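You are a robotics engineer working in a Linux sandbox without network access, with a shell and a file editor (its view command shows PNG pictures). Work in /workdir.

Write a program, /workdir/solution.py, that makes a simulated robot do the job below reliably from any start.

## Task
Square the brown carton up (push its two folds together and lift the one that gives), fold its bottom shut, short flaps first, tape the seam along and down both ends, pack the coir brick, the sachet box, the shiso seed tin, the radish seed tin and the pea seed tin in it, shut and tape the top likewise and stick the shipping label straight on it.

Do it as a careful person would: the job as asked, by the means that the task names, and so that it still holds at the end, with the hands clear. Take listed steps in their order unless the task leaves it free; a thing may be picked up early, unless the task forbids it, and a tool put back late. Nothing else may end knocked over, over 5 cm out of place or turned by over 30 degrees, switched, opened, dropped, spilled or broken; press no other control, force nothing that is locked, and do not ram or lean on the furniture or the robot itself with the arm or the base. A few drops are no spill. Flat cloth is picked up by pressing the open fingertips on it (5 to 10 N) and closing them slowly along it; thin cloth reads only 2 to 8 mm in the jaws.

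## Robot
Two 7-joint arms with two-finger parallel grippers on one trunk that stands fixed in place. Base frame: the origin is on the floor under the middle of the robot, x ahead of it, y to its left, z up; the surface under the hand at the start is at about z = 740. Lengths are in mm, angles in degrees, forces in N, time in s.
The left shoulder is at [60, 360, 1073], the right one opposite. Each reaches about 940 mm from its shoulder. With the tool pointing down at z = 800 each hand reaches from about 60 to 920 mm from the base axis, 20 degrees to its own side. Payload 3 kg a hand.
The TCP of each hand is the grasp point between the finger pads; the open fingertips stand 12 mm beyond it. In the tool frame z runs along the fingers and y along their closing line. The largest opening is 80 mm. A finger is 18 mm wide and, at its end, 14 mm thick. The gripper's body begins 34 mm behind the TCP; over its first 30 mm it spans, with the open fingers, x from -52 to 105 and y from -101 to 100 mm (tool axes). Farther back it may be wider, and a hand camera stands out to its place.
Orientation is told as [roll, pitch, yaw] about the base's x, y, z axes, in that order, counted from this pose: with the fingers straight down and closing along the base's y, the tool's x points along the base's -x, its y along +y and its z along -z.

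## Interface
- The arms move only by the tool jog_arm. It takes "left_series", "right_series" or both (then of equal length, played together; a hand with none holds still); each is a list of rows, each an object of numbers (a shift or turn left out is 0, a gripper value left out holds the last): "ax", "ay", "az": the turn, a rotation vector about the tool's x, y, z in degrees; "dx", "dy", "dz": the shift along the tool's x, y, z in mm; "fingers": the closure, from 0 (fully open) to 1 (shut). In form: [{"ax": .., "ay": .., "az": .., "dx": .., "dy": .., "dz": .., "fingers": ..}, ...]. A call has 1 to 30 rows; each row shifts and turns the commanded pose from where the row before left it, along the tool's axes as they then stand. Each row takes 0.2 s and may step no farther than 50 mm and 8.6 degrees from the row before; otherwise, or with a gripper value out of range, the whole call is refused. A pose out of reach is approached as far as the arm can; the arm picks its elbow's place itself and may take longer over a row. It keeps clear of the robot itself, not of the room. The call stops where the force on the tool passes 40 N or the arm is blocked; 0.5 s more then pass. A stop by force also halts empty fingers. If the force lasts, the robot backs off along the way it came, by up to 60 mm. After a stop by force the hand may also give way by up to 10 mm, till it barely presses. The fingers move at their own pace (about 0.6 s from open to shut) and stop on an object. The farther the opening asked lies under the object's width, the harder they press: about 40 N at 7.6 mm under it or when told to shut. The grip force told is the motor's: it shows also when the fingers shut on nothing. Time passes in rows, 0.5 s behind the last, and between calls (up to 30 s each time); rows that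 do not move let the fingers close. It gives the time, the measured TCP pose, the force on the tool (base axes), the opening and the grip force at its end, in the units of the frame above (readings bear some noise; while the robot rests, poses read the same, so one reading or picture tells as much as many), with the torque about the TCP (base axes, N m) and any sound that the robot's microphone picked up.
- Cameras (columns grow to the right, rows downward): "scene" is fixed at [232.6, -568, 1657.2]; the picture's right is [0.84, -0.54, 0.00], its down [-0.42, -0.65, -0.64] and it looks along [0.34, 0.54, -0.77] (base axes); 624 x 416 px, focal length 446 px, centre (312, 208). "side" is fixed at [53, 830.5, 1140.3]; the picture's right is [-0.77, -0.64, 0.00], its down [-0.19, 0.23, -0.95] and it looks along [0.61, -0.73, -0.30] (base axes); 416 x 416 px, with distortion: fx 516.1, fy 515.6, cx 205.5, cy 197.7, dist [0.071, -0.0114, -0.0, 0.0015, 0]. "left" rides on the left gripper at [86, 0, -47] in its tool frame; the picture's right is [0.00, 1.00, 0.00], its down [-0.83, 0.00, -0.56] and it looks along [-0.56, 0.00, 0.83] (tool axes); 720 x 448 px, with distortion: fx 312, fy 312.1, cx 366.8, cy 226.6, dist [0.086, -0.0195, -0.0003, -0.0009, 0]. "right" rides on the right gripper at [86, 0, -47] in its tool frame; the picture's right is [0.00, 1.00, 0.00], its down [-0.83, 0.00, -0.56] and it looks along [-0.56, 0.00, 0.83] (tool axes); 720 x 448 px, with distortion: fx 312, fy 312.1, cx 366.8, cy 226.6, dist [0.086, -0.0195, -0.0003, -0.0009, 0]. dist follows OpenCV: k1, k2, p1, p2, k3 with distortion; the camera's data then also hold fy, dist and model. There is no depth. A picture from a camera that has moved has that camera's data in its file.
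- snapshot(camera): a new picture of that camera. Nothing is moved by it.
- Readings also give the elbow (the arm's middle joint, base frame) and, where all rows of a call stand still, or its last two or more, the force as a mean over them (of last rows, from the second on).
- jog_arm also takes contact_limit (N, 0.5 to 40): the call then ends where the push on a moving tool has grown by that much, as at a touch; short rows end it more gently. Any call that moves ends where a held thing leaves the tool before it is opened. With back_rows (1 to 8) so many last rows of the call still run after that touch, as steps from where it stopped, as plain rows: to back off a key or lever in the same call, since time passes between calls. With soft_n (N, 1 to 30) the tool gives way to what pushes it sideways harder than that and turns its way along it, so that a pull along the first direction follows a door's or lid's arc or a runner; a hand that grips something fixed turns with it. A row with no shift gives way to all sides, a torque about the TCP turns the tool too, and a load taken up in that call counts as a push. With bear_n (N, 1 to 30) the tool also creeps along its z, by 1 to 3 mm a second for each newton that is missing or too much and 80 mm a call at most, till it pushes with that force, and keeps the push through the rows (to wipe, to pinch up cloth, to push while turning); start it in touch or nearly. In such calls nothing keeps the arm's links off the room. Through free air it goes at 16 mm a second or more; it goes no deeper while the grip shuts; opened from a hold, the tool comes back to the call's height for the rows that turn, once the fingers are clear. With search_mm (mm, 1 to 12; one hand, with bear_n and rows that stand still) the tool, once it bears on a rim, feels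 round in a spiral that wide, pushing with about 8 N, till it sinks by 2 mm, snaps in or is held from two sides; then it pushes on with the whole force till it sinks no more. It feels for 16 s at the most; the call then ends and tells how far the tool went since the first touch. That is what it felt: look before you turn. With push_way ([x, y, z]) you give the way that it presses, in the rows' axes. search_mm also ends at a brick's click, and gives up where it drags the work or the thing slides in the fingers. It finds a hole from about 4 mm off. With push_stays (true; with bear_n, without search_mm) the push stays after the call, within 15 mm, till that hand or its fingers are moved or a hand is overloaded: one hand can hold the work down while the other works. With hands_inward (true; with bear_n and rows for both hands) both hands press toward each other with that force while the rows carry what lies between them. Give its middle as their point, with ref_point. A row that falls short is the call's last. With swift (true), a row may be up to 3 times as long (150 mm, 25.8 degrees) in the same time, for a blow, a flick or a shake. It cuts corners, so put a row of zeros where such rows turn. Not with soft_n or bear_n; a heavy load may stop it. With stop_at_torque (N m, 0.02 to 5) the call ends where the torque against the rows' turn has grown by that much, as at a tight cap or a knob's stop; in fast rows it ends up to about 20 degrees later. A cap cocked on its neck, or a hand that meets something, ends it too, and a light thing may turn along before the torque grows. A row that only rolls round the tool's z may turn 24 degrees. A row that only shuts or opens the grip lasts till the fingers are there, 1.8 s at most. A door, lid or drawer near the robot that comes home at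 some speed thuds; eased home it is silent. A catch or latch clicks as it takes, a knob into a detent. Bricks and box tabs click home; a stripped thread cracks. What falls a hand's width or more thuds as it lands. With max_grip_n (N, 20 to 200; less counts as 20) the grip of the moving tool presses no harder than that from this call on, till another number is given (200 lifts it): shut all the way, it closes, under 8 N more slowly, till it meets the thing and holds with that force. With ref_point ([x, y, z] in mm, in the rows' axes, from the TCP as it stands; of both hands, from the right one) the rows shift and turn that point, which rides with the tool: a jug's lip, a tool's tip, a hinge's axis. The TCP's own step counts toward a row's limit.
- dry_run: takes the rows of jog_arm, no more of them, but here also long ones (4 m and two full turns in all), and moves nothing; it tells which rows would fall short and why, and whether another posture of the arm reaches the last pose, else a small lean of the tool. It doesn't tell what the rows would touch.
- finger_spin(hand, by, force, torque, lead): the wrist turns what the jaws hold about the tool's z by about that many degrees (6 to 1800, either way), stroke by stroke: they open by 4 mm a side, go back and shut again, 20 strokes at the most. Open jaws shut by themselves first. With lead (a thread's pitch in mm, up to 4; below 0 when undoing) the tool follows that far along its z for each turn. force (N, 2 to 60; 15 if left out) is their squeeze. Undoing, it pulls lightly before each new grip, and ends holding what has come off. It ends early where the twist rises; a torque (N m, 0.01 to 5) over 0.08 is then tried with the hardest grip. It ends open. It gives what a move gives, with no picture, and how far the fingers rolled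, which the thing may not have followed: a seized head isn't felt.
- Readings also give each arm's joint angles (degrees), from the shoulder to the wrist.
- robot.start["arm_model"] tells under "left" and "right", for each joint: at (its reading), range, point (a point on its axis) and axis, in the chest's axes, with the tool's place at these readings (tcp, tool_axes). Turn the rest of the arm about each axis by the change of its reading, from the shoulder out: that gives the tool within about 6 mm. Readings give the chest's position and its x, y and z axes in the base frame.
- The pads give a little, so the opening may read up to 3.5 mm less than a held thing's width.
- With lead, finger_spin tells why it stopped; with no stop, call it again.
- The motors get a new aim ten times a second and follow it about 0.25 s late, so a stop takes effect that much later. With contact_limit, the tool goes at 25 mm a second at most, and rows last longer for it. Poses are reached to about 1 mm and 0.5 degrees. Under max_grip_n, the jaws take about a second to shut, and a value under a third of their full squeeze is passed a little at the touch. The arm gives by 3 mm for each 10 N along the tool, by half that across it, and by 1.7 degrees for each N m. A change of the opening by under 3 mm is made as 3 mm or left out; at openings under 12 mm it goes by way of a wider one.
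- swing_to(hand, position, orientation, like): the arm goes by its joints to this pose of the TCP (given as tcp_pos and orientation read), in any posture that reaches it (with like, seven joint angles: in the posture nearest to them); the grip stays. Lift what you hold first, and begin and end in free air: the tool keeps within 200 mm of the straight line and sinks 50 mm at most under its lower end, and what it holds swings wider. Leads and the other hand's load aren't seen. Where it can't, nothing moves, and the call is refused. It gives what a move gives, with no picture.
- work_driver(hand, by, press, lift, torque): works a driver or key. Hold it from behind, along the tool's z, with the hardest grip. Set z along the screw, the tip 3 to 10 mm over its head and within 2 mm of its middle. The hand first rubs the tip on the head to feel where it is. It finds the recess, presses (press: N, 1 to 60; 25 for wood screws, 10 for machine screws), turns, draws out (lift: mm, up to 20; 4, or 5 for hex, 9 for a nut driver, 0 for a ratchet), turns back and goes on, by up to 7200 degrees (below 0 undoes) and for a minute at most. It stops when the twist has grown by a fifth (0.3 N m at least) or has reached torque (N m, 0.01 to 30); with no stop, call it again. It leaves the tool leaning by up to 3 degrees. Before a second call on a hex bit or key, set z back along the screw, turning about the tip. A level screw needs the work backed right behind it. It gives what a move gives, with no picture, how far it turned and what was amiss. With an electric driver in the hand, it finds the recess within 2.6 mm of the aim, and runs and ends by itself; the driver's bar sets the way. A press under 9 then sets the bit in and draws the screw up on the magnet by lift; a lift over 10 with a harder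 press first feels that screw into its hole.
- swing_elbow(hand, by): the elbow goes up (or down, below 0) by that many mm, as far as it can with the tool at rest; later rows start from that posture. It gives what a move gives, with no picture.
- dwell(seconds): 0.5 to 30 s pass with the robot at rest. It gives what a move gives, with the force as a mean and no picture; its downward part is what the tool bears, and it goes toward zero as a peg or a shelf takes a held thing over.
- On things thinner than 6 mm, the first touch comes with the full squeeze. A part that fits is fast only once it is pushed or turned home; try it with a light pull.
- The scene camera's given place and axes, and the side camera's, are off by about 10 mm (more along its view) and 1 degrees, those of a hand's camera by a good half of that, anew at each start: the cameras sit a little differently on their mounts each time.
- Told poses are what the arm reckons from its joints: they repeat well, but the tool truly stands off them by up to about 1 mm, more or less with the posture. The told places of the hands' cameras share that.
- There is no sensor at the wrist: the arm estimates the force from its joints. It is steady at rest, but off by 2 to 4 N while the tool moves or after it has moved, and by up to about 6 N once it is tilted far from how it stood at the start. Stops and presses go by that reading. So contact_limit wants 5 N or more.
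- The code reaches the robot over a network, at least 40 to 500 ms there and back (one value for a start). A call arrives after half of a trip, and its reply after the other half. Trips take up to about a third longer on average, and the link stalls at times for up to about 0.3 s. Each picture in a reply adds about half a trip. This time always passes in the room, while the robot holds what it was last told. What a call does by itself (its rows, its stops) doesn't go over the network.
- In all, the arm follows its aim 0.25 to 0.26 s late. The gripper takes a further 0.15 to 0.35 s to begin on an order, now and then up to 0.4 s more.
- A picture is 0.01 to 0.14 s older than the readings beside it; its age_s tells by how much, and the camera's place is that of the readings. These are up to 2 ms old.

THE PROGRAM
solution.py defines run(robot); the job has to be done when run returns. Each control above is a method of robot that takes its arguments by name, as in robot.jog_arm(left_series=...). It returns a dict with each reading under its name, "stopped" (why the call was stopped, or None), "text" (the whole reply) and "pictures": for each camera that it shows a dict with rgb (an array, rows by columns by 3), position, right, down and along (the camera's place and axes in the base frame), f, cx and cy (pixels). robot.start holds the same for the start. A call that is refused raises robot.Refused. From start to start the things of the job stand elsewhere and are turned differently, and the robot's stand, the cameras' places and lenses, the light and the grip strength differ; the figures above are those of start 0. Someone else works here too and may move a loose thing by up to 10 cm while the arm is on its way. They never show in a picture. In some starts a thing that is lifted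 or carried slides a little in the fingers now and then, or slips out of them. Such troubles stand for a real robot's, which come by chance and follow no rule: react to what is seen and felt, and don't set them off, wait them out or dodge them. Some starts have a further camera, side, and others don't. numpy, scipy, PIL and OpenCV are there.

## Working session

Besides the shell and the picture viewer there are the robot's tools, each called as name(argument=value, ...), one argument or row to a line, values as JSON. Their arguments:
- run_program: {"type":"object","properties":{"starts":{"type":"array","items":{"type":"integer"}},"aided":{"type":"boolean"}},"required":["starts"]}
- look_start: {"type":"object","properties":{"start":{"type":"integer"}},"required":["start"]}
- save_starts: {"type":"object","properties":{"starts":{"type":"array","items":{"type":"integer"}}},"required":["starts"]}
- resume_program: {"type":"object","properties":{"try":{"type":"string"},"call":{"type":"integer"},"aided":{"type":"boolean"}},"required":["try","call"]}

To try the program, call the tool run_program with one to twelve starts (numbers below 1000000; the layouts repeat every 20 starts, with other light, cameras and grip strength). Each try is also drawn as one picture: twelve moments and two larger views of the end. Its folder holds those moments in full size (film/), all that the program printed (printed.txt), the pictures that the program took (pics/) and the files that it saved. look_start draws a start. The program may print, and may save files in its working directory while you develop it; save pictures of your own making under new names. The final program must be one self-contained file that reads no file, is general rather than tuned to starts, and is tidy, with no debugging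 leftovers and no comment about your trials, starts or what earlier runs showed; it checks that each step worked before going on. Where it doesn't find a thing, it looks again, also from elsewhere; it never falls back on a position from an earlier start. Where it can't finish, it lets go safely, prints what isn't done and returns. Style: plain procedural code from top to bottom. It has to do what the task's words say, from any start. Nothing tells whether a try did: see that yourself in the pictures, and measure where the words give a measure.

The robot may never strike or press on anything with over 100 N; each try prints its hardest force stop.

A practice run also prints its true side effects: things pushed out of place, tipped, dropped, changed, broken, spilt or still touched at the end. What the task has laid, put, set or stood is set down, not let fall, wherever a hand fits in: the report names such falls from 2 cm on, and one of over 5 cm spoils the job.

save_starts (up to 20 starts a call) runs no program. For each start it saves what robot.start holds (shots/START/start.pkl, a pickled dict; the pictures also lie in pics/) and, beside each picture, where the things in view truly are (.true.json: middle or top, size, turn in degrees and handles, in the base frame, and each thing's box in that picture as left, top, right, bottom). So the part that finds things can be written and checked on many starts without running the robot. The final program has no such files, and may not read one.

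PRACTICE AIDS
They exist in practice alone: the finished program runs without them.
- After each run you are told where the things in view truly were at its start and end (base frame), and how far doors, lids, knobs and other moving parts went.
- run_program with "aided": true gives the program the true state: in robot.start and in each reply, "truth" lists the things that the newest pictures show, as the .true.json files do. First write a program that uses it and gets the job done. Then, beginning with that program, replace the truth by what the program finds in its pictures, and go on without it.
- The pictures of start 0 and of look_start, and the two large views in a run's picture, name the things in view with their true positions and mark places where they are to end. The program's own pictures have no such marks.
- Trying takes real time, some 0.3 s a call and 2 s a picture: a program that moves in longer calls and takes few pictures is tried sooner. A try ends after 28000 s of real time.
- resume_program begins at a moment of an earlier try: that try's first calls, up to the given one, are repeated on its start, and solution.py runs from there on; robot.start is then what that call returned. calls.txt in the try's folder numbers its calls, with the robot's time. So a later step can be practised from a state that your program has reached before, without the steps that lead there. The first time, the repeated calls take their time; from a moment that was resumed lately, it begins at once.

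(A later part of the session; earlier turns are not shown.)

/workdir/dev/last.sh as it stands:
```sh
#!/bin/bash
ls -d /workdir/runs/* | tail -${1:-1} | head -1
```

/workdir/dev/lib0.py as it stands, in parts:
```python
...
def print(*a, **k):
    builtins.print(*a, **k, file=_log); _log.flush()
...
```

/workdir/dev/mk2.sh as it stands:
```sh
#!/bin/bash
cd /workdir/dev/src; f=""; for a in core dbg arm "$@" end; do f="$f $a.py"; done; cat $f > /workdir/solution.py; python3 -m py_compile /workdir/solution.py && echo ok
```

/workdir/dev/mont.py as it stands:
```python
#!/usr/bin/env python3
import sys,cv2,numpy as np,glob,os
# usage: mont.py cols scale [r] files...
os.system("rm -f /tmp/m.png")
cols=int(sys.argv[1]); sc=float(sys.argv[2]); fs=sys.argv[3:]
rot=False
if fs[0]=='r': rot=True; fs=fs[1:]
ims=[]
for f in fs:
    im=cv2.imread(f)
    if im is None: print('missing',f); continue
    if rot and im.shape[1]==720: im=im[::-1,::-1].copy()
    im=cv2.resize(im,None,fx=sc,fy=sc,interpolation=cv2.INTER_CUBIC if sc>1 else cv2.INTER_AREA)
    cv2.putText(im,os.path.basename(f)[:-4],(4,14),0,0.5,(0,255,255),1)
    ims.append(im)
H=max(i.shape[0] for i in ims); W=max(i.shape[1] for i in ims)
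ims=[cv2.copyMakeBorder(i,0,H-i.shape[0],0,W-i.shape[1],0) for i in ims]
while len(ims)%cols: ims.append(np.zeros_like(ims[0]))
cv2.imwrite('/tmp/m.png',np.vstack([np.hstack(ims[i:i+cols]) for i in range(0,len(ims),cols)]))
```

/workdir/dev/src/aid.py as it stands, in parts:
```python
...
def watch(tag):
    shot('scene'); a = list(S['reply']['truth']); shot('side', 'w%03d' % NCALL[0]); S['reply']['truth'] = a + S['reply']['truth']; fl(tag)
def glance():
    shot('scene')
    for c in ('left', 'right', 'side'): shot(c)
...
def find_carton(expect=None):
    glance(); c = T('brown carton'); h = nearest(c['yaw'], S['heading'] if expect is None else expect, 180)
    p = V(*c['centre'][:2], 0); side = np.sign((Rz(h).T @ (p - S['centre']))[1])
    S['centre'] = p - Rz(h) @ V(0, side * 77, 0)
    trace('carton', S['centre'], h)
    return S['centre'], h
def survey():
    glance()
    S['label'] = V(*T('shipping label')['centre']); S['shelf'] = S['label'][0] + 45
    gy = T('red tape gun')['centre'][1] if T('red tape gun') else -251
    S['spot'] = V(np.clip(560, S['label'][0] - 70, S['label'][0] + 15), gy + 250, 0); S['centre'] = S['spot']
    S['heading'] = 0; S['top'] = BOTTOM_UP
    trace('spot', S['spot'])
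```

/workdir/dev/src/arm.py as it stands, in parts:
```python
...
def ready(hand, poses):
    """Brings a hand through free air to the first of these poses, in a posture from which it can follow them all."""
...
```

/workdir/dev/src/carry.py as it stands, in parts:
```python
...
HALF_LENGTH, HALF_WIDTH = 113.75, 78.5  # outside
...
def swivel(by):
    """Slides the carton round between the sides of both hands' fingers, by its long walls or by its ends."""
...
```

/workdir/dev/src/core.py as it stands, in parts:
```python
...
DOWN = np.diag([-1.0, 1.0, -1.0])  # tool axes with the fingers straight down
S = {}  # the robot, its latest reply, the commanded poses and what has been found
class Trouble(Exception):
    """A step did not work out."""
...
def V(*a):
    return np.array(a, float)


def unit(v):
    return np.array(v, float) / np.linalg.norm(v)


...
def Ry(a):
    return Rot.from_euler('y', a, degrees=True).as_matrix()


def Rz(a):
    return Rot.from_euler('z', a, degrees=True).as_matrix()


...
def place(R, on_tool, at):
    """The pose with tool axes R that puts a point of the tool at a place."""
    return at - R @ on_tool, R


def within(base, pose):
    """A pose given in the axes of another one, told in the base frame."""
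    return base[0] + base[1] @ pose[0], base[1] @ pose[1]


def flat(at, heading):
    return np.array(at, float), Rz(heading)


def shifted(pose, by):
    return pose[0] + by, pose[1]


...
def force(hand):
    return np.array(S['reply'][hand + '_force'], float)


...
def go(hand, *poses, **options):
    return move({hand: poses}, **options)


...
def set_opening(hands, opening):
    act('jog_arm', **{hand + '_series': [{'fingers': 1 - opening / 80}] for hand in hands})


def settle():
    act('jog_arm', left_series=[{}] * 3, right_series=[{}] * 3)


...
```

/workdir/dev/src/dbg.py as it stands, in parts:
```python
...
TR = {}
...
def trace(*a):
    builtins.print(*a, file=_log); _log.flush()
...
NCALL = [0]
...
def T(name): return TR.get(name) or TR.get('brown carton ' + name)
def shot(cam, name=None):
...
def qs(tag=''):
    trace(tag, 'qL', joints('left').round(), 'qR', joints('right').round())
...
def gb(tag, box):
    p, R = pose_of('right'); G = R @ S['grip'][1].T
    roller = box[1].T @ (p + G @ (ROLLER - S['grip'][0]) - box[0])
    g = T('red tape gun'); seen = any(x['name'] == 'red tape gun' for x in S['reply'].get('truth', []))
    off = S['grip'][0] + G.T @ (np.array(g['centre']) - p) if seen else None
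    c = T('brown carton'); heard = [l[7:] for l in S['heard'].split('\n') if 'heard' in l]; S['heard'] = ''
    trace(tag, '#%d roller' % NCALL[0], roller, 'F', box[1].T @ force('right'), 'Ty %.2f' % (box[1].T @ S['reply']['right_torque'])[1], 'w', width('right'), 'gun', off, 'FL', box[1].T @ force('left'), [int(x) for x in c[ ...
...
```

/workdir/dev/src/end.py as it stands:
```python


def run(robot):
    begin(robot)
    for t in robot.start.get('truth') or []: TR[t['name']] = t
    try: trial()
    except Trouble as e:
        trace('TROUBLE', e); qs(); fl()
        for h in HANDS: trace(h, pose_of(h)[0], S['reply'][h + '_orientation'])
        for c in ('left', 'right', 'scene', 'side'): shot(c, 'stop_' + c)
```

run_program(
  starts=[16],
  aided=true,
)

```text
start 16: the program ran to its end; ended at 255 s after 161 calls; force stops 0; side effects: none; picture: runs/070_start16/film.png
truly, at the start (base frame, mm): brown carton middle [560.0, 105.0, 742.0], turned -90.0 degrees; coir brick middle [514.0, 429.0, 763.0], turned 44.0 degrees; brown carton inside top [515.0, 105.0, 818.0], turned -90.0 degrees; sachet box middle [606.0, 323.0, 761.0], turned 37.0 degrees; shiso seed tin middle [691.0, 368.0, 766.0], turned 33.0 degrees; radish seed tin middle [631.0, 438.0, 766.0], turned 43.0 degrees; pea seed tin middle [571.0, 507.0, 766.0], turned 53.0 degrees; shipping label middle [622.0, -400.0, 815.0], turned -90.0 degrees; brown carton back bottom flap middle [471.0, -45.0, 751.0], turned to 0.0 degrees (shut 90.0, open 0.0); brown carton right bottom flap middle [475.0, -80.0, 744.0], turned to -0.0 degrees (shut 90.0, open 0.0); brown carton back wall middle [560.0, -45.0, 751.0], turned to 178.0 degrees (shut 90.0, open 0.0); brown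 carton right wall middle [560.0, -80.0, 744.0], turned to 2.0 degrees (shut 90.0, open 0.0); picking board middle [595.0, 406.0, 743.0], turned 41.0 degrees; brown carton back top flap middle [649.0, -45.0, 751.0], turned to 0.0 degrees (shut 90.0, open 0.0); brown carton right top flap middle [645.0, -80.0, 744.0], turned to -0.0 degrees (shut 90.0, open 0.0); brown carton front bottom flap middle [471.0, 105.0, 742.0], turned to 0.0 degrees (shut 90.0, open 0.0)
truly, at the end (base frame, mm): brown carton middle [502.0, -50.0, 866.0], turned -49.0 degrees; coir brick middle [514.0, 429.0, 763.0], turned 44.0 degrees; brown carton inside top [560.0, 0.0, 911.0], turned -49.0 degrees; sachet box middle [606.0, 323.0, 761.0], turned 37.0 degrees; shiso seed tin middle [691.0, 368.0, 766.0], turned 33.0 degrees; radish seed tin middle [631.0, 438.0, 766.0], turned 43.0 degrees; pea seed tin middle [571.0, 507.0, 766.0], turned 53.0 degrees; shipping label middle [622.0, -400.0, 815.0], turned -90.0 degrees; brown carton right bottom flap middle [610.0, -56.0, 915.0], turned to 87.6 degrees (shut 90.0, open 0.0); brown carton left bottom flap middle [512.0, 55.0, 914.0], turned to 89.0 degrees (shut 90.0, open 0.0); brown carton left wall middle [487.0, 84.0, 866.0], turned to 89.0 degrees (shut 90.0, open 0.0); brown carton right wall middle [634.0, -85.0, 866.0], turned to 89.0 degrees (shut 90.0, open 0.0); brown carton front bottom flap middle [523.0, -32.0, 943.0], turned to 46.4 degrees (shut 90.0, open 0.0); brown carton back bottom flap middle [598.0, 30.0, 942.0], turned to 48.6 degrees (shut 90.0, open 0.0); brown carton back wall middle [619.0, 49.0, 866.0], turned to 91.0 degrees (shut 90.0, open 0.0); brown carton left top flap middle [487.0, 84.0, 782.0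], turned to 0.0 degrees (shut 90.0, open 0.0)
truly, parts that move: brown carton back bottom flap turns from 90 (shut) to 0 (open) degrees: 0 at the start, -89.2 to 87.7 on the way, 48.6 at the end; brown carton right bottom flap turns from 90 (shut) to 0 (open) degrees: -0 at the start, -0 to 148 on the way, 87.6 at the end; brown carton back wall turns from 90 (shut) to 0 (open) degrees: 178 at the start, 45 to 178 on the way, 91 at the end; brown carton right wall turns from 90 (shut) to 0 (open) degrees: 2 at the start, 2 to 135 on the way, 89 at the end; brown carton back top flap turns from 90 (shut) to 0 (open) degrees: 0 at the start, -0.1 to 1.1 on the way, 0.9 at the end; brown carton right top flap turns from 90 (shut) to 0 (open) degrees: -0 at the start, -0 to -0 on the way, 0 at the end; brown carton front bottom flap turns from 90 (shut) to 0 (open) degrees: 0 at the start, -88.4 to 85.1 on the way, 46.4 at the end; brown carton left wall turns from 90 (shut) to 0 (open) degrees: 2 at the start, 2 to 135 on the way, 89 at the end
```

```bash
cd /workdir; d=$(dev/last.sh); echo $d; grep -v swung $d/log.txt | cut -c1-200
```

```text
/workdir/runs/070_start16
spot [560.  -1.   0.]
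ready left direct 28/q4
ready right direct 39/tb
pushed #13 t=17 c=[560.0, 105.0, 742.0] yaw -90.0 tilt 0 [178.0]  | FL[ 0.2 24.2  4.7] FR[ -1.9 -25.6   5.5]
opened #18 t=32 c=[560.0, 136.0, 850.0] yaw -90.0 tilt 83 [45.0]  | FL[0.  5.1 5.5] FR[-0.9 -3.3 -0.7]
eased #22 t=42 c=[560.0, 135.0, 852.0] yaw -90.0 tilt 83 [84.3]  | FL[0.1 3.9 8. ] FR[-1.5 -1.8  7.8]
let go #25 t=45 c=[560.0, 146.0, 850.0] yaw -90.0 tilt 77 [103.1]  | FL[ 0.6 -0.9  0. ] FR[-2.6  4.2  7.7]
free #28 t=49 c=[560.0, 146.0, 850.0] yaw -90.0 tilt 77 [103.1]  | FL[ 1.3 -0.6 -0.2] FR[-1.   0.3  0.9]
ready left direct 20/tb
ready right direct 20/tb
clamped #39 t=66 c=[560.0, 145.0, 853.0] yaw -89.0 tilt 90 [90.3]  | FL[0.9 6.5 2. ] FR[-0.6 -8.6  6.2]
carried #42 t=73 c=[559.0, 76.0, 874.0] yaw 180.0 tilt 90 [89.4]  | FL[1.6 4.5 0.2] FR[-1.5 -4.5  0.8]
down #45 t=76 c=[559.0, 76.0, 866.0] yaw 180.0 tilt 90 [89.5]  | FL[2.  5.7 4.7] FR[-0.6 -5.9  6.9]
open #48 t=79 c=[559.0, 75.0, 866.0] yaw 180.0 tilt 90 [89.6]  | FL[ 0.3 -1.6  1.2] FR[-1.3  2.   3.4]
carton [559.  -2.   0.] 0.0
ready left direct 37/sh
ready right direct 37/sh
pushed #59 t=102 c=[559.0, 76.0, 866.0] yaw -179.0 tilt 90 [90.1] baB=-89 frB=-88 | FL[ 2.  -2.3  5.1] FR[-1.4  2.3  3.2]
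left #63 t=110 c=[559.0, 76.0, 866.0] yaw -179.0 tilt 90 [90.2] baB=-51 frB=-50 | FL[0.7 0.1 0.5] FR[-0.1 -0.1 -0.6]
carton [560.3  -1.    0. ] 1.0
ready left direct 25/sh
ready right direct 37/q4
pushed #74 t=130 c=[559.0, 76.0, 866.0] yaw -179.0 tilt 90 [90.2] baB=-57 leB=151 riB=148 | FL[-3.7 -1.8  5.6] FR[5.5 1.7 6.4]
left #78 t=138 c=[559.0, 76.0, 866.0] yaw -179.0 tilt 90 [90.2] baB=-51 frB=-50 leB=89 riB=88 | FL[-0.3  0.1 -0.2] FR[-0.6  0.7  0.4]
carton [560.3  -1.    0. ] 1.0
ready left direct 26/sh
ready right direct 36/sh
pushed #89 t=158 c=[564.0, 77.0, 866.0] yaw -179.0 tilt 90 [92.3] baB=87 frB=84 leB=90 riB=90 | FL[ 0.5 -3.3  8.7] FR[0.3 4.4 9.6]
left #93 t=166 c=[564.0, 76.0, 866.0] yaw -179.0 tilt 90 [92.6] baB=49 frB=47 leB=89 riB=89 | FL[ 2.1 -1.5  0.5] FR[-0.4  1.5  1.4]
carton [565.3  -1.    0. ] 1.0
ready left direct 39/sh
ready right direct 26/q4
caged #103 t=176 c=[564.0, 76.0, 866.0] yaw -179.0 tilt 90 [92.6] baB=49 frB=47 riB=89 | FL[0.3 1.8 0.3] FR[ 0.4 -2.5  0. ]
turned #106 t=182 c=[626.0, 40.0, 866.0] yaw 130.0 tilt 90 [92.6] baB=49 frB=47 leB=89 riB=89 | FL[2.6 0.7 0.9] FR[-1.2 -2.4  0.9]
squeezed #110 t=186 c=[626.0, 40.0, 867.0] yaw 130.0 tilt 90 [92.6] baB=49 frB=47 leB=89 riB=89 | FL[6.6 3.9 0.5] FR[-5.5 -4.9  0.1]
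open #113 t=189 c=[626.0, 40.0, 866.0] yaw 130.0 tilt 90 [92.6] baB=49 frB=47 leB=89 riB=89 | FL[ 0.5 -1.4  0.2] FR[-0.1  1.1  1.3]
carton [567.   -9.5   0. ] -50.0
ready left direct 26/q4
ready right direct 26/q4
caged #124 t=200 c=[626.0, 40.0, 866.0] yaw 130.0 tilt 90 [92.6] baB=49 frB=47 leB=89 riB=89 | FL[ 3.5 -0.4  0. ] FR[-1.9 -1.   0.7]
turned #127 t=208 c=[509.0, 57.0, 866.0] yaw -140.0 tilt 90 [92.6] baB=49 frB=47 leB=89 riB=89 | FL[0.2 3.  1.2] FR[ 0.8 -2.8  0.4]
squeezed #131 t=212 c=[510.0, 56.0, 866.0] yaw -140.0 tilt 90 [92.6] baB=49 frB=47 leB=89 riB=89 | FL[-3.4  7.   1.3] FR[ 5.2 -7.2  0. ]
open #134 t=214 c=[509.0, 57.0, 866.0] yaw -140.0 tilt 90 [92.6] baB=49 frB=47 leB=89 riB=89 | FL[2.3 0.1 0.8] FR[-0.1 -1.3  0.8]
carton [558.5  -2.    0. ] 40.0
ready left direct 20/q4
ready right direct 10/q3
   best 24/q4
   plan 13 2 10
caged #150 t=238 c=[508.0, 56.0, 866.0] yaw -139.0 tilt 90 [91.1] baB=49 frB=47 riB=88 | FL[ 2.  -0.5 -0.7] FR[-1.9 -1.4  0.9]
turned #153 t=246 c=[502.0, -50.0, 866.0] yaw -49.0 tilt 90 [91.0] baB=49 frB=46 leB=89 riB=88 | FL[0.4 1.8 0.9] FR[ 0.3 -1.5  0.4]
squeezed #157 t=249 c=[502.0, -51.0, 866.0] yaw -49.0 tilt 90 [91.0] baB=49 frB=46 leB=89 riB=88 | FL[-2.4  5.7  1.2] FR[ 3.3 -4.   0.4]
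open #160 t=252 c=[502.0, -50.0, 866.0] yaw -49.0 tilt 90 [91.0] baB=49 frB=46 leB=89 riB=88 | FL[ 1.5 -0.6  0.6] FR[-0.7  1.   0.7]
```

```bash
cd /workdir; for r in 060 061 062; do echo == $r; grep -v "swung\|ready\|best\|plan" runs/${r}_start16/log.txt | cut -c1-190 | head -32; done; cat dev/k15.py | head -40; cat dev/tp.py
```

```text
== 060
start #1 t=362 c=[614.0, 13.0, 866.0] yaw 130.0 tilt 90 [90.3] baB=43 frB=44 leB=90 | FL[ 0.9 -1.8 -0.8] FR[-1.2  1.8  2.6]
 qL [ -17.   66.   53.   76.   -5.   79. -114.] qR [ -60.  -43.  102.  150.  144.   40. -114.]
{'name': 'red tape gun', 'centre': [571.0, -255.0, 769.0], 'size': [307.0, 125.0, 58.0], 'yaw': 10.0, 'tilt': 0, 'foot_top_z': [740.0, 798.0], 'handles': [[482.0, -288.0, 769.0]]} [ 570. -25
False [ 529.  -279.8  772.6] [ 529.8 -279.4  772. ]
gripped #18 roller [290.  -32.6 768. ] F [-0.2  1.8  2.1] Ty 0.27 w 21.9 gun [ 2.1 -0.   0.1] FL [ 1.7 -0.4  0.3] [614.0, 13.0, 866.0] 130.0 
lifted #19 roller [290.  -32.6 797.8] F [-0.2  1.1 -3.1] Ty 0.23 w 21.9 gun [ 1.9 -1.1  0.8] FL [ 1.2 -0.5  0.6] [614.0, 13.0, 866.0] 130.0 
   refused it found no way there; nothing moved
over #22 roller [ 169.7   -1.7 1050.1] F [-1.9  1.6 -1.2] Ty -0.07 w 21.9 gun [ 2.4 -0.8  0.8] FL [ 0.9  0.2 -0.7] [614.0, 13.0, 866.0] 130.0 
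 qL [ -95.   20.  102.  128.   11.   83. -132.] qR [ 40.  27. -57. 100.  97.  80. -59.]
 qL [-100.   -7.  136.  120.   10.   45.  -19.] qR [ 40.  27. -57. 100.  97.  80. -59.]
held #27 t=417 c=[614.0, 13.0, 866.0] yaw 130.0 tilt 90 [90.3] baB=90 frB=90 leB=91 riB=91 | FL[ 0.6  0.8 16.9] FR[-0.7  0.7 -1.1]
near #29 roller [148.4  -3.3 892. ] F [-1.4  0.3 -1.4] Ty -0.19 w 21.9 gun [ 2.3 -0.5  0.9] FL [-0.1  0.5 16.9] [614.0, 13.0, 866.0] 130.0 
 qL [-104.  -18.  141.  124.   24.   33.  -30.] qR [ 37.  37. -50. 108. 108.  80. -74.]
grip force 19.8
p -4 #34 roller [128.6  -3.6 890.2] F [-0.9  0.6 -1.2] Ty -0.13 w 21.9 gun [ 3.1 -0.9  0.4] FL [-0.4  0.6 16.8] [614.0, 13.0, 866.0] 130.0 
p -1 #36 roller [128.3  -3.7 889. ] F [ 3.   1.3 -0.4] Ty -0.36 w 21.9 gun [ 3.1 -0.5  0.6] FL [-0.8  0.5 17.1] [614.0, 13.0, 866.0] 130.0 
p 1 #38 roller [127.6  -3.9 888.1] F [ 4.9  0.9 -0.5] Ty -0.51 w 21.9 gun [ 2.1 -0.1  0.4] FL [-1.   0.6 17.1] [614.0, 13.0, 866.0] 130.0 
p 3 #40 roller [126.   -3.8 888.3] F [ 4.5  0.9 -0.5] Ty -0.61 w 22.4 gun [2.2 0.4 0.4] FL [-1.1  0.4 17. ] [614.0, 13.0, 866.0] 130.0 
p 5 #42 roller [124.4  -3.4 887.9] F [ 4.8  0.8 -0.8] Ty -0.64 w 22.7 gun [2.5 1.2 0.7] FL [-1.   0.7 16.9] [614.0, 13.0, 866.0] 130.0 
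round #44 roller [ 91.   -2.8 942.1] F [-1.1  1.5 -0.6] Ty -0.17 w 22.1 gun [2.6 0.7 0.7] FL [-0.6  0.7 16.8] [614.0, 13.0, 866.0] 130.0 
== 061
60 20.7 22.1
150 19.7 22.1
200 19.6 22.1
p -2 #6 roller [ 91.7   0.4 933.9] F [-0.3  1.4  1.1] Ty 0.27 w 21.9 gun [ 3.1 -0.4  0.6] FL [-1.4  0.1 17.6] [614.0, 13.0, 866.0] 130.0 
   #7 t=456 ['heard: snap, rip']
p 1 #8 roller [ 90.    0.4 933.2] F [0.6 1.  5.8] Ty 0.62 w 21.9 gun [ 3.7 -1.2  0.4] FL [-1.1  0.3 17.5] [614.0, 13.0, 866.0] 130.0 
p 3 #10 roller [ 89.6   0.9 932.3] F [-0.4  1.   6.8] Ty 0.68 w 22.1 gun [ 3.5 -1.4  1. ] FL [-0.9 -0.  17. ] [614.0, 13.0, 866.0] 130.0 
s 70 #12 roller [ 59.8   0.9 932.1] F [1.  1.5 6.6] Ty 0.76 w 22.1 gun [ 3.3 -1.6  0.6] FL [-1.   0.3 16.9] [614.0, 13.0, 866.0] 130.0 
s 100 #14 roller [ 29.8   1.3 931.9] F [0.5 1.2 6.1] Ty 0.66 w 22.1 gun [ 3.9 -1.1  0.8] FL [-0.9  0.3 17.2] [614.0, 13.0, 866.0] 130.0 
s 135 #16 roller [ -5.3   1.3 931.7] F [-0.   0.1  5.7] Ty 0.68 w 22.1 gun [ 3.7 -0.6  0.3] FL [-1.   0.3 17.1] [614.0, 13.0, 866.0] 130.0 
   #19 t=474 ['heard: snap']
up #19 roller [  -2.1    1.2 1040.5] F [-1.6  0.8 -1. ] Ty -0.04 w 21.9 gun [ 5.3 -0.5  1.6] FL [-1.1 -0.2 17.6] [614.0, 13.0, 866.0] 130.0 ['heard: snap']
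let go #23 t=478 c=[614.0, 13.0, 866.0] yaw 130.0 tilt 90 [89.6] baB=90 frB=90 riB=91 | FL[ 1.4 -1.4 -0.7] FR[-1.2  1.9 -1.4]
   #25 t=482 ['left hand out of reach, approached as far as the arm can: row 5 (row 5: the arm is stretched; short by 4.0 mm and 1.0 degrees)']
TROUBLE the left hand fell short of its aim
 qL [-130.  -59.  146.   40.   28.  114.  -16.] qR [ 54. -28. -50. 134.  51.  31. -66.]
 #25 t=482 c=[614.0, 13.0, 866.0] yaw 130.0 tilt 90 [89.6] baB=90 frB=90 riB=91 | FL[ 0.3 -0.5  0.3] FR[-0.7  0.9 -2.1]
left [ 607.4  -48.6 1005.8] [-6.0, 25.9, -44.8]
right [ 612.5 -306.5 1202.4] [36.2, -54.5, 9.2]
== 062
exec(open('off2.py').read())
from multiprocessing import Pool
def job(a):
    (Lx, gy), lean, gh = a; s = 'Lx %4d gy %4d lean %3d gh %3d: ' % (Lx, gy, lean, gh)
    G = S['grip'] = (GRIP[0], Ry(-lean) @ Rz(180) @ DOWN)
    S['load']['right'] = [G[1].T @ (at - G[0]) for at in (V(36, 10, 0), V(115, -35, 0))]
    S['shelf'] = Lx + 45
    gun = (V(Lx - 50, gy, 769), Rz(gh)); pick = within(gun, G)
    for top in (919, 847):
        box = (V(np.clip(560, Lx - 70, Lx + 15), gy + 245, 0), Rz(-50))
        A = [gun_at(box, 170, top + 10, -48), gun_at(box, 130, top - 55, -48), on_seam(box, top, 0, 0, -48), on_seam(box, top, 25, 0, -20), on_seam(box, top, 145, 0, -20)]
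        up = shifted(pick, V(0, 0, 100))
        via = (V(box[0][0] + 50, gy - 60, 1030), Rz(-90) @ G[1])
        s += ' A %3d%s' % best('right', A)[:2] + ' all %3d%s |' % best('right', [pick, up, via] + A)[:2]
    return s + ' pick %3d%s' % best('right', [pick, up])[:2]
with Pool(2) as p:
    for s in p.map(job, [(g, lean, gh) for g in ((480, -200), (480, -380), (590, -200), (590, -380), (700, -200), (700, -380)) for lean in (10, 20, 30) for gh in (10, -15)]): print(s)
# tp.py pkl cx cy heading top : unfolds the tape's track
import sys, pickle
exec(open('/workdir/dev/vis.py').read())
def unfold(f, cx, cy, h, top):
    pic = pickle.load(open(f, 'rb')); R = Rot.from_euler('z', h, degrees=True).as_matrix()
    s, y = np.meshgrid(np.arange(-200, 200, 0.4), np.arange(-90, 90, 0.8))
    x = np.clip(s, -113.75, 113.75); z = top - np.maximum(abs(s) - 113.75, 0)
    uv = project(pic, np.stack([x, y, z], -1) @ R.T + [cx, cy, 0]).astype(np.float32)
    im = cv2.remap(pic['rgb'][:, :, ::-1].copy(), uv[..., 0], uv[..., 1], cv2.INTER_CUBIC)
    for k in range(-200, 200, 10): cv2.line(im, (int((k + 200) / 0.4), 0), (int((k + 200) / 0.4), 14 if k % 50 == 0 else 6), (255, 255, 255))
    for k in (-113.75, 113.75): cv2.line(im, (int((k + 200) / 0.4), 200), (int((k + 200) / 0.4), 225), (0, 255, 0))
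    return im
a = list(map(float, sys.argv[1:5]))
cv2.imwrite('/tmp/m.png', np.vstack([unfold(f, *a) for f in sys.argv[5:]]))
```

```bash
cd /workdir/dev/src; cat > tape.py <<'E'


# ---------------------------------------------------------------- taping

# The gun's axes: x from the handle to the head, z up as it lies on the table.
ROLLER = V(141, -50, 0)
TAIL = (V(-130, -18, 0), Rz(180) @ DOWN)
GRIP = (V(-44, -18, 3), Ry(-30) @ Rz(180) @ DOWN)
ON_ITS_HEAD = np.column_stack([V(0, 0, -1), V(1, 0, 0), V(0, -1, 0)])
TAPING = -50  # the carton's heading while it is taped


def gun_at(box, x, z, lean):
    """The right hand's pose with the gun's roller over the carton's middle line and the handle leaning outward."""
    G = Ry(lean) @ ON_ITS_HEAD
    return within(box, within((V(x, 0, z) - G @ ROLLER, G), S['grip']))


def drag_gun(gun, to):
    """Slides the gun over the table by the end of its handle."""
    first, last = within(gun, TAIL), within(to, TAIL)
    ready('right', [shifted(first, V(0, 0, 250)), first, last, shifted(last, V(0, 0, 100))])
    go('right', shifted(first, V(0, 0, 50)), opening=44)
    go('right', first, mm=10)
    set_opening(['right'], 0)
    go('right', last, mm=8, deg=3)
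    set_opening(['right'], 44)
    go('right', shifted(last, V(0, 0, 50)), shifted(last, V(0, 0, 250)))


def clear_of_feeder(gun):
    """The nearest place for the gun at which the hand that takes it keeps off the labels and their feeder."""
    for step in range(13):
        turn = np.clip(-np.degrees(np.arctan2(gun[1][1, 0], gun[1][0, 0])), -2 * step, 2 * step)
        moved = gun[0] + step * V(-3, 4, 0), Rz(turn) @ gun[1]
        x, y, _ = within(moved, (V(-44, -120, 0), np.eye(3)))[0] - S['label']
        if y > 68 or x < -62 or (y > 50 and x < -38):
            break
    return moved if step else None


def press_on(hand, poses, push):
    """Steps through the poses till the hand pushes that much harder. Gives the number of the pose reached."""
    for i, pose in enumerate(poses):
        go(hand, pose, pose, pose, pose, mm=5)
        if i == 1:
            free = force(hand)
        if i > 1 and (free - force(hand)) @ unit(push) > np.linalg.norm(push):
            return i
    raise Trouble('the %s hand touched nothing' % hand)


def hold_pose(box, above):
    return within(box, place(Ry(-10) @ DOWN, V(9, 0, 12), V(-50, 0, S['top'] + above)))


def roll_tape(box):
    """Rolls tape on to the end wall, from below up to its edge, and on along the seam past its middle."""
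    top, wall = S['top'], HALF_LENGTH + 12
    gaps = np.arange(9, -10, -1.5)
    gap = gaps[press_on('right', [gun_at(box, wall + gap, top - 30, 48) for gap in gaps], box[1] @ V(-2.5, 0, 0))]
    gb('wall %.1f' % gap, box)
    go('right', gun_at(box, wall + gap - 3, top - 30, 48), mm=2); settle(); gb('pressed', box)
    go('right', gun_at(box, wall + gap - 3, top - 56, 48), mm=5); gb('low', box)
    go('right', gun_at(box, wall + gap - 3, top - 2, 48), mm=5); gb('high', box)
    go('right', gun_at(box, wall + gap + 10, top + 5, 48), gun_at(box, wall, top + 28, 34), gun_at(box, 105, top + 28, 20), mm=10, deg=4)
    gaps = np.arange(9, -10, -1.5)
    gap = gaps[press_on('right', [gun_at(box, 105, top + 12 + gap, 20) for gap in gaps], V(0, 0, -2.5))]
    gb('top %.1f' % gap, box)
    go('right', gun_at(box, 105, top + 12 + gap - 3, 20), mm=2); settle(); gb('pressed', box)
    go('right', gun_at(box, 110, top + 12 + gap - 3, 20), gun_at(box, -10, top + 12 + gap - 3, 20), mm=6); gb('end', box)
    go('right', gun_at(box, -5, top + 40, 20), gun_at(box, 100, top + 60, 30), mm=15, deg=4); gb('off', box)


def tape_half():
    """Holds the flaps shut with the left hand and tapes the half of the seam that lies to the right, and its end wall."""
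    box, top = flat(*find_carton(TAPING)), S['top']
    gun = find_gun()
    if clear_of_feeder(gun):
        drag_gun(gun, clear_of_feeder(gun))
        gun = find_gun()
    S['grip'] = GRIP
    pick = within(gun, GRIP)
    way = [shifted(pick, V(0, 0, 100)), (V(box[0][0] + 50, gun[0][1] - 60, 1030), Rz(-90) @ GRIP[1]), gun_at(box, 170, top + 10, 48)]
    stroke = [gun_at(box, 130, top - 56, 48), gun_at(box, 130, top, 48), gun_at(box, 105, top + 12, 20), gun_at(box, -10, top + 12, 20)]
    ready('left', [hold_pose(box, 120), hold_pose(box, -8)])
    go('left', hold_pose(box, 60), opening=64, mm=15)
    go('left', hold_pose(box, -7.5), mm=5); settle(); watch('held')
    S['load']['right'] = [GRIP[1].T @ (at - GRIP[0]) for at in (V(36, 10, 0), V(115, -35, 0))]
    ready('right', [shifted(pick, V(0, 0, 250)), pick] + way + stroke); qs()
    go('right', shifted(pick, V(0, 0, 45)), opening=44)
    go('right', pick, mm=6)
    set_opening(['right'], 0); settle(); shot('right'); gb('gripped', box); trace('grip', S['reply']['right_grasp_force'])
    go('right', shifted(pick, V(0, 0, 20)), mm=8)
    go('right', *way, mm=30, deg=6); shot('right'); gb('near', box); qs()
    go('right', gun_at(box, 140, top - 30, 48), mm=10)
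    roll_tape(box)
    go('right', *way[::-1], shifted(pick, V(0, 0, 15)), mm=30, deg=6); shot('right'); gb('back', box)
    go('right', pick, mm=3, contact_limit=12)
    set_opening(['right'], 44)
    S['load']['right'] = []
    go('right', shifted(pick, V(0, 0, 45)), shifted(pick, V(0, 0, 250)))
    go('left', hold_pose(box, 30), mm=8); watch('released')
    go('left', hold_pose(box, 120)); shot('left', 'tape%03d' % NCALL[0]); trace(T('red tape gun'))


def tape_seam():
    tape_half()
    swivel(90)
    swivel(90)
    tape_half()
E
cat >> aid.py <<'E'
def find_gun():
    glance(); g = T('red tape gun'); trace('gun', g['centre'], g['yaw'])
    return flat(V(*g['centre'][:2], 769), g['yaw'])
E
cat > t9.py <<'E'
def trial():
    survey(); S['label'] = V(622, -400, 815); S['heading'] = -50; S['spot'] = V(560, -1, 0)
    tape_seam()
E
sed -i "s/    S\['label'\] = V(\*T('shipping label')\['centre'\]); S\['shelf'\]/    S['label'] = V(*(T('shipping label') or dict(centre=(622, -400, 815)))['centre']); S['shelf']/" aid.py
grep -n "label" aid.py; ../mk2.sh square carry flaps tape aid t9; tail -3 /workdir/runs/070_start16/calls.txt
```

```text
23:    S['label'] = V(*(T('shipping label') or dict(centre=(622, -400, 815)))['centre']); S['shelf'] = S['label'][0] + 45
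25:    S['spot'] = V(np.clip(560, S['label'][0] - 70, S['label'][0] + 15), gy + 250, 0); S['centre'] = S['spot']
ok
159 252.6 s snapshot
160 253.1 s snapshot
161 254.7 s jog_arm
```

resume_program(
  try="070_start16",
  call=161,
  aided=true,
)

```text
start 16: the program crashed; ended at 261 s after 12 calls; force stops 0; side effects: none; picture: runs/071_start16/film.png
truly, at the start (base frame, mm): brown carton middle [560.0, 105.0, 742.0], turned -90.0 degrees; coir brick middle [514.0, 429.0, 763.0], turned 44.0 degrees; brown carton inside top [515.0, 105.0, 818.0], turned -90.0 degrees; sachet box middle [606.0, 323.0, 761.0], turned 37.0 degrees; shiso seed tin middle [691.0, 368.0, 766.0], turned 33.0 degrees; radish seed tin middle [631.0, 438.0, 766.0], turned 43.0 degrees; pea seed tin middle [571.0, 507.0, 766.0], turned 53.0 degrees; shipping label middle [622.0, -400.0, 815.0], turned -90.0 degrees; brown carton back bottom flap middle [471.0, -45.0, 751.0], turned to 0.0 degrees (shut 90.0, open 0.0); brown carton right bottom flap middle [475.0, -80.0, 744.0], turned to -0.0 degrees (shut 90.0, open 0.0); brown carton back wall middle [560.0, -45.0, 751.0], turned to 178.0 degrees (shut 90.0, open 0.0); brown carton right wall middle [560.0, -80.0, 744.0], turned to 2.0 degrees (shut 90.0, open 0.0); picking board middle [595.0, 406.0, 743.0], turned 41.0 degrees; brown carton back top flap middle [649.0, -45.0, 751.0], turned to 0.0 degrees (shut 90.0, open 0.0); brown carton right top flap middle [645.0, -80.0, 744.0], turned to -0.0 degrees (shut 90.0, open 0.0); brown carton front bottom flap middle [471.0, 105.0, 742.0], turned to 0.0 degrees (shut 90.0, open 0.0)
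truly, at the end (base frame, mm): brown carton middle [502.0, -50.0, 866.0], turned -49.0 degrees; coir brick middle [514.0, 429.0, 763.0], turned 44.0 degrees; brown carton inside top [560.0, 0.0, 911.0], turned -49.0 degrees; sachet box middle [606.0, 323.0, 761.0], turned 37.0 degrees; shiso seed tin middle [691.0, 368.0, 766.0], turned 33.0 degrees; radish seed tin middle [631.0, 438.0, 766.0], turned 43.0 degrees; pea seed tin middle [571.0, 507.0, 766.0], turned 53.0 degrees; shipping label middle [622.0, -400.0, 815.0], turned -90.0 degrees; brown carton right bottom flap middle [610.0, -56.0, 915.0], turned to 87.6 degrees (shut 90.0, open 0.0); brown carton left bottom flap middle [512.0, 55.0, 914.0], turned to 89.0 degrees (shut 90.0, open 0.0); brown carton right wall middle [634.0, -85.0, 866.0], turned to 89.0 degrees (shut 90.0, open 0.0); brown carton left wall middle [487.0, 84.0, 866.0], turned to 89.0 degrees (shut 90.0, open 0.0); brown carton front bottom flap middle [523.0, -32.0, 943.0], turned to 46.4 degrees (shut 90.0, open 0.0); brown carton back bottom flap middle [598.0, 30.0, 942.0], turned to 48.6 degrees (shut 90.0, open 0.0); brown carton back wall middle [619.0, 49.0, 866.0], turned to 91.0 degrees (shut 90.0, open 0.0); brown carton right top flap middle [634.0, -85.0, 782.0], turned to 0.0 degrees (shut 90.0, open 0.0)
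truly, parts that move: brown carton back bottom flap turns from 90 (shut) to 0 (open) degrees: 0 at the start, -89.2 to 87.7 on the way, 48.6 at the end; brown carton right bottom flap turns from 90 (shut) to 0 (open) degrees: -0 at the start, -0 to 148 on the way, 87.6 at the end; brown carton back wall turns from 90 (shut) to 0 (open) degrees: 178 at the start, 45 to 178 on the way, 91 at the end; brown carton right wall turns from 90 (shut) to 0 (open) degrees: 2 at the start, 2 to 135 on the way, 89 at the end; brown carton back top flap turns from 90 (shut) to 0 (open) degrees: 0 at the start, -0.1 to 1.1 on the way, 0.9 at the end; brown carton right top flap turns from 90 (shut) to 0 (open) degrees: -0 at the start, -0 to -0 on the way, 0 at the end; brown carton front bottom flap turns from 90 (shut) to 0 (open) degrees: 0 at the start, -88.4 to 85.1 on the way, 46.4 at the end; brown carton left wall turns from 90 (shut) to 0 (open) degrees: 2 at the start, 2 to 135 on the way, 89 at the end
Traceback (most recent call last):
  File "solution.py", line 714, in run
    try: trial()
         ~~~~~^^
  File "solution.py", line 708, in trial
    tape_seam()
    ~~~~~~~~~^^
  File "solution.py", line 672, in tape_seam
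    tape_half()
    ~~~~~~~~~^^
  File "solution.py", line 642, in tape_half
    gun = find_gun()
  File "solution.py", line 704, in find_gun
    glance(); g = T('red tape gun'); trace('gun', g['centre'], g['yaw'])
                                                  ~^^^^^^^^^^
TypeError: 'NoneType' object is not subscriptable
```

```bash
cd /workdir; d=$(dev/last.sh); echo $d; grep -v swung $d/log.txt | cut -c1-200
```

```text
/workdir/runs/071_start16
spot [560.  -1.   0.]
carton [560.1   0.5   0. ] -49.0
```

```bash
cd /workdir/dev/src; cat >> dbg.py <<'E'
def mark(tag):
    trace('MARK', tag, NCALL[0], 't=%.0f' % S['reply']['clock'])
    pickle.dump(({k: v for k, v in S.items() if k not in ('robot', 'reply', 'heard')}, TR), open('state%d.pkl' % NCALL[0], 'wb'))
def restore(run, n):
    s, tr = pickle.load(open('/workdir/runs/%s/state%d.pkl' % (run, n), 'rb'))
    S.update(s); tr.update(TR); TR.update(tr); NCALL[0] = n
E
python3 - <<'E'
s=open('aid.py').read()
s=s[:s.index('def find_gun')]+'''def find_gun():
    ready('right', [shifted(within(S['gun'], GRIP), V(0, 0, 250))])
    shot('right', 'gun%03d' % NCALL[0]); g = T('red tape gun'); trace('gun', g['centre'], g['yaw'])
    S['gun'] = flat(V(*g['centre'][:2], 769), g['yaw'])
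    return S['gun']
'''
open('aid.py','w').write(s)
s=open('tape.py').read()
s=s.replace("    go('right', shifted(last, V(0, 0, 50)), shifted(last, V(0, 0, 250)))\n","    go('right', shifted(last, V(0, 0, 50)), shifted(last, V(0, 0, 250)))\n    S['gun'] = to\n")
s=s.replace("    tape_half()\n    swivel(90)\n    swivel(90)\n    tape_half()\n","    tape_half(); mark('half')\n    swivel(90)\n    swivel(90); mark('round')\n    tape_half(); mark('taped')\n")
open('tape.py','w').write(s)
E
cat > t9.py <<'E'
def trial():
    NCALL[0] = 161
    survey(); S['label'] = V(622, -400, 815); S['heading'] = -50; S['spot'] = V(560, -1, 0); S['gun'] = flat(V(605, -251, 769), 10)
    tape_seam()
E
../mk2.sh square carry flaps tape aid t9
```

```text
ok
```

resume_program(
  try="070_start16",
  call=161,
  aided=true,
)

```text
start 16: the program crashed; ended at 266 s after 12 calls; force stops 0; side effects: none; picture: runs/072_start16/film.png
truly, at the start (base frame, mm): brown carton middle [560.0, 105.0, 742.0], turned -90.0 degrees; coir brick middle [514.0, 429.0, 763.0], turned 44.0 degrees; brown carton inside top [515.0, 105.0, 818.0], turned -90.0 degrees; sachet box middle [606.0, 323.0, 761.0], turned 37.0 degrees; shiso seed tin middle [691.0, 368.0, 766.0], turned 33.0 degrees; radish seed tin middle [631.0, 438.0, 766.0], turned 43.0 degrees; pea seed tin middle [571.0, 507.0, 766.0], turned 53.0 degrees; shipping label middle [622.0, -400.0, 815.0], turned -90.0 degrees; brown carton back bottom flap middle [471.0, -45.0, 751.0], turned to 0.0 degrees (shut 90.0, open 0.0); brown carton right bottom flap middle [475.0, -80.0, 744.0], turned to -0.0 degrees (shut 90.0, open 0.0); brown carton back wall middle [560.0, -45.0, 751.0], turned to 178.0 degrees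 (shut 90.0, open 0.0); brown carton right wall middle [560.0, -80.0, 744.0], turned to 2.0 degrees (shut 90.0, open 0.0); picking board middle [595.0, 406.0, 743.0], turned 41.0 degrees; brown carton back top flap middle [649.0, -45.0, 751.0], turned to 0.0 degrees (shut 90.0, open 0.0); brown carton right top flap middle [645.0, -80.0, 744.0], turned to -0.0 degrees (shut 90.0, open 0.0); brown carton front bottom flap middle [471.0, 105.0, 742.0], turned to 0.0 degrees (shut 90.0, open 0.0)
truly, at the end (base frame, mm): brown carton middle [502.0, -50.0, 866.0], turned -49.0 degrees; coir brick middle [514.0, 429.0, 763.0], turned 44.0 degrees; brown carton inside top [560.0, 0.0, 911.0], turned -49.0 degrees; sachet box middle [606.0, 323.0, 761.0], turned 37.0 degrees; shiso seed tin middle [691.0, 368.0, 766.0], turned 33.0 degrees; radish seed tin middle [631.0, 438.0, 766.0], turned 43.0 degrees; pea seed tin middle [571.0, 507.0, 766.0], turned 53.0 degrees; shipping label middle [622.0, -400.0, 815.0], turned -90.0 degrees; brown carton left bottom flap middle [512.0, 55.0, 914.0], turned to 89.0 degrees (shut 90.0, open 0.0); brown carton left wall middle [487.0, 84.0, 866.0], turned to 89.0 degrees (shut 90.0, open 0.0); brown carton front bottom flap middle [523.0, -32.0, 943.0], turned to 46.4 degrees (shut 90.0, open 0.0); brown carton back bottom flap middle [598.0, 30.0, 942.0], turned to 48.6 degrees (shut 90.0, open 0.0); brown carton back wall middle [619.0, 49.0, 866.0], turned to 91.0 degrees (shut 90.0, open 0.0); brown carton left top flap middle [487.0, 84.0, 782.0], turned to 0.0 degrees (shut 90.0, open 0.0); brown carton right bottom flap middle [610.0, -56.0, 915.0], turned to 87.6 degrees (shut 90.0, open 0.0); brown carton right wall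 middle [634.0, -85.0, 866.0], turned to 89.0 degrees (shut 90.0, open 0.0)
truly, parts that move: brown carton back bottom flap turns from 90 (shut) to 0 (open) degrees: 0 at the start, 0 to 48.6 on the way, 48.6 at the end; brown carton right bottom flap turns from 90 (shut) to 0 (open) degrees: -0 at the start, -0 to 87.6 on the way, 87.6 at the end; brown carton back wall turns from 90 (shut) to 0 (open) degrees: 178 at the start, 91 to 178 on the way, 91 at the end; brown carton right wall turns from 90 (shut) to 0 (open) degrees: 2 at the start, 2 to 89 on the way, 89 at the end; brown carton back top flap turns from 90 (shut) to 0 (open) degrees: 0 at the start, 0 to 0 on the way, 0 at the end; brown carton right top flap turns from 90 (shut) to 0 (open) degrees: -0 at the start, -0 to -0 on the way, 0 at the end; brown carton front bottom flap turns from 90 (shut) to 0 (open) degrees: 0 at the start, 0 to 46.4 on the way, 46.4 at the end; brown carton left bottom flap turns from 90 (shut) to 0 (open) degrees: 89 at the start, 89 to 89 on the way, 89 at the end
Traceback (most recent call last):
  File "solution.py", line 724, in run
    try: trial()
         ~~~~~^^
  File "solution.py", line 718, in trial
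    tape_seam()
    ~~~~~~~~~^^
  File "solution.py", line 679, in tape_seam
    tape_half(); mark('half')
    ~~~~~~~~~^^
  File "solution.py", line 649, in tape_half
    gun = find_gun()
  File "solution.py", line 712, in find_gun
    shot('right', 'gun%03d' % NCALL[0]); g = T('red tape gun'); trace('gun', g['centre'], g['yaw'])
                                                                             ~^^^^^^^^^^
TypeError: 'NoneType' object is not subscriptable
```

```bash
cd /workdir; d=$(dev/last.sh); echo $d; grep -v swung $d/log.txt | cut -c1-200
```

```text
/workdir/runs/072_start16
spot [560.  -1.   0.]
carton [560.1   0.5   0. ] -49.0
ready right direct 1/q7
   best 31/q4
   plan 16 1 17
```

```bash
cd /workdir; d=$(dev/last.sh); ls $d; cat $d/log.txt; python3 dev/mont.py 1 1 $d/gun*.png; python3 -c "
import pickle,glob
p=pickle.load(open(glob.glob('$d/gun*.pkl')[0],'rb')); print([t['name'] for t in p['truth']], p['position'], p['along'])"
```

```text
calls.txt
film
film.png
gun172.pkl
gun172.png
log.txt
pics
printed.txt
solution.py
spot [560.  -1.   0.]
carton [560.1   0.5   0. ] -49.0
ready right direct 1/q7
   best 31/q4
   plan 16 1 17
   swung [-122.  -11.  126.  118.    3.   49. -144.] -> [-118.  -12.  121.  118.    6.   50. -145.] [ 647. -320. 1029.]
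   swung [-121.   16.  126.  148.  -40.   14. -151.] -> [-116.   18.  121.  148.  -46.   16. -147.] [ 565. -276. 1022.]
['brown carton', 'coir brick', 'brown carton inside', 'sachet box', 'shiso seed tin', 'radish seed tin', 'pea seed tin', 'shipping label', 'brown carton left bottom flap', 'brown carton left wall', 'brown carton front bottom flap', 'brown carton back bottom flap', 'brown carton back wall', 'brown carton left top flap', 'brown carton right bottom flap', 'brown carton right wall'] [ 615.4 -269.3 1105.7] [-0.0778 -0.0098 -0.9969]
```

View /tmp/m.png

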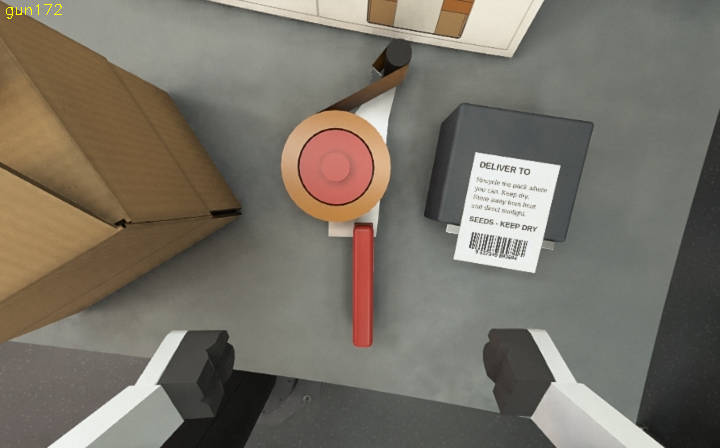

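```bash
cd /workdir/dev/src; python3 - <<'E'
s=open('aid.py').read()
s=s.replace("""g = T('red tape gun'); trace('gun', g['centre'], g['yaw'])
    S['gun'] = flat(V(*g['centre'][:2], 769), g['yaw'])
""","""g = seen('red tape gun'); trace('gun', g and (g['centre'], g['yaw']))
    if g: S['gun'] = flat(V(*g['centre'][:2], 769), g['yaw'])
""")
s+='''def seen(name):
    return next((t for t in S['reply'].get('truth') or [] if t['name'] == name), None)
'''
open('aid.py','w').write(s)
s=open('dbg.py').read()
s=s.replace("seen = any(x['name'] == 'red tape gun' for x in S['reply'].get('truth', []))","seen = any(x['name'] == 'red tape gun' for x in S['reply'].get('truth') or [])")
open('dbg.py','w').write(s)
s=open('end.py').read()
s=s.replace("    except Trouble as e:\n        trace('TROUBLE', e)","    except Exception as e:\n        import traceback; trace(''.join(traceback.format_exc().splitlines(True)[-9:]))\n        trace('TROUBLE', e)")
open('end.py','w').write(s)
E
../mk2.sh square carry flaps tape aid t9
```

```text
ok
```

resume_program(
  try="070_start16",
  call=161,
  aided=true,
)

```text
start 16: the program ran to its end; ended at 580 s after 183 calls; force stops 0; side effects: none; picture: runs/073_start16/film.png
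truly, at the start (base frame, mm): brown carton middle [560.0, 105.0, 742.0], turned -90.0 degrees; coir brick middle [514.0, 429.0, 763.0], turned 44.0 degrees; brown carton inside top [515.0, 105.0, 818.0], turned -90.0 degrees; sachet box middle [606.0, 323.0, 761.0], turned 37.0 degrees; shiso seed tin middle [691.0, 368.0, 766.0], turned 33.0 degrees; radish seed tin middle [631.0, 438.0, 766.0], turned 43.0 degrees; pea seed tin middle [571.0, 507.0, 766.0], turned 53.0 degrees; shipping label middle [622.0, -400.0, 815.0], turned -90.0 degrees; brown carton back bottom flap middle [471.0, -45.0, 751.0], turned to 0.0 degrees (shut 90.0, open 0.0); brown carton right bottom flap middle [475.0, -80.0, 744.0], turned to -0.0 degrees (shut 90.0, open 0.0); brown carton back wall middle [560.0, -45.0, 751.0], turned to 178.0 degrees (shut 90.0, open 0.0); brown carton right wall middle [560.0, -80.0, 744.0], turned to 2.0 degrees (shut 90.0, open 0.0); picking board middle [595.0, 406.0, 743.0], turned 41.0 degrees; brown carton back top flap middle [649.0, -45.0, 751.0], turned to 0.0 degrees (shut 90.0, open 0.0); brown carton right top flap middle [645.0, -80.0, 744.0], turned to -0.0 degrees (shut 90.0, open 0.0); brown carton front bottom flap middle [471.0, 105.0, 742.0], turned to 0.0 degrees (shut 90.0, open 0.0)
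truly, at the end (base frame, mm): brown carton middle [619.0, 49.0, 866.0], turned 131.0 degrees; coir brick middle [514.0, 429.0, 763.0], turned 44.0 degrees; brown carton inside top [561.0, -1.0, 911.0], turned 131.0 degrees; sachet box middle [606.0, 323.0, 761.0], turned 37.0 degrees; shiso seed tin middle [691.0, 368.0, 766.0], turned 33.0 degrees; radish seed tin middle [631.0, 438.0, 766.0], turned 43.0 degrees; pea seed tin middle [571.0, 507.0, 766.0], turned 53.0 degrees; shipping label middle [622.0, -400.0, 815.0], turned -90.0 degrees; brown carton right bottom flap middle [511.0, 55.0, 913.0], turned to 90.0 degrees (shut 90.0, open 0.0); brown carton back bottom flap middle [530.0, -24.0, 917.0], turned to 90.2 degrees (shut 90.0, open 0.0); brown carton front bottom flap middle [590.0, 24.0, 917.0], turned to 90.3 degrees (shut 90.0, open 0.0); brown carton left bottom flap middle [609.0, -55.0, 913.0], turned to 90.0 degrees (shut 90.0, open 0.0); brown carton right wall middle [487.0, 84.0, 866.0], turned to 89.0 degrees (shut 90.0, open 0.0); brown carton back wall middle [501.0, -50.0, 866.0], turned to 91.0 degrees (shut 90.0, open 0.0); brown carton left wall middle [633.0, -85.0, 866.0], turned to 89.0 degrees (shut 90.0, open 0.0); red tape gun middle [591.0, -234.0, 769.0], turned 2.0 degrees
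truly, parts that move: brown carton back bottom flap turns from 90 (shut) to 0 (open) degrees: 0 at the start, 0 to 90.3 on the way, 90.2 at the end; brown carton right bottom flap turns from 90 (shut) to 0 (open) degrees: -0 at the start, -0 to 90 on the way, 90 at the end; brown carton back wall turns from 90 (shut) to 0 (open) degrees: 178 at the start, 91 to 178 on the way, 91 at the end; brown carton right wall turns from 90 (shut) to 0 (open) degrees: 2 at the start, 2 to 89 on the way, 89 at the end; brown carton back top flap turns from 90 (shut) to 0 (open) degrees: 0 at the start, 0 to 0.6 on the way, 0.2 at the end; brown carton right top flap turns from 90 (shut) to 0 (open) degrees: -0 at the start, -0 to -0 on the way, 0 at the end; brown carton front bottom flap turns from 90 (shut) to 0 (open) degrees: 0 at the start, 0 to 90.3 on the way, 90.3 at the end; brown carton left bottom flap turns from 90 (shut) to 0 (open) degrees: 89 at the start, 89 to 90 on the way, 90 at the end
```

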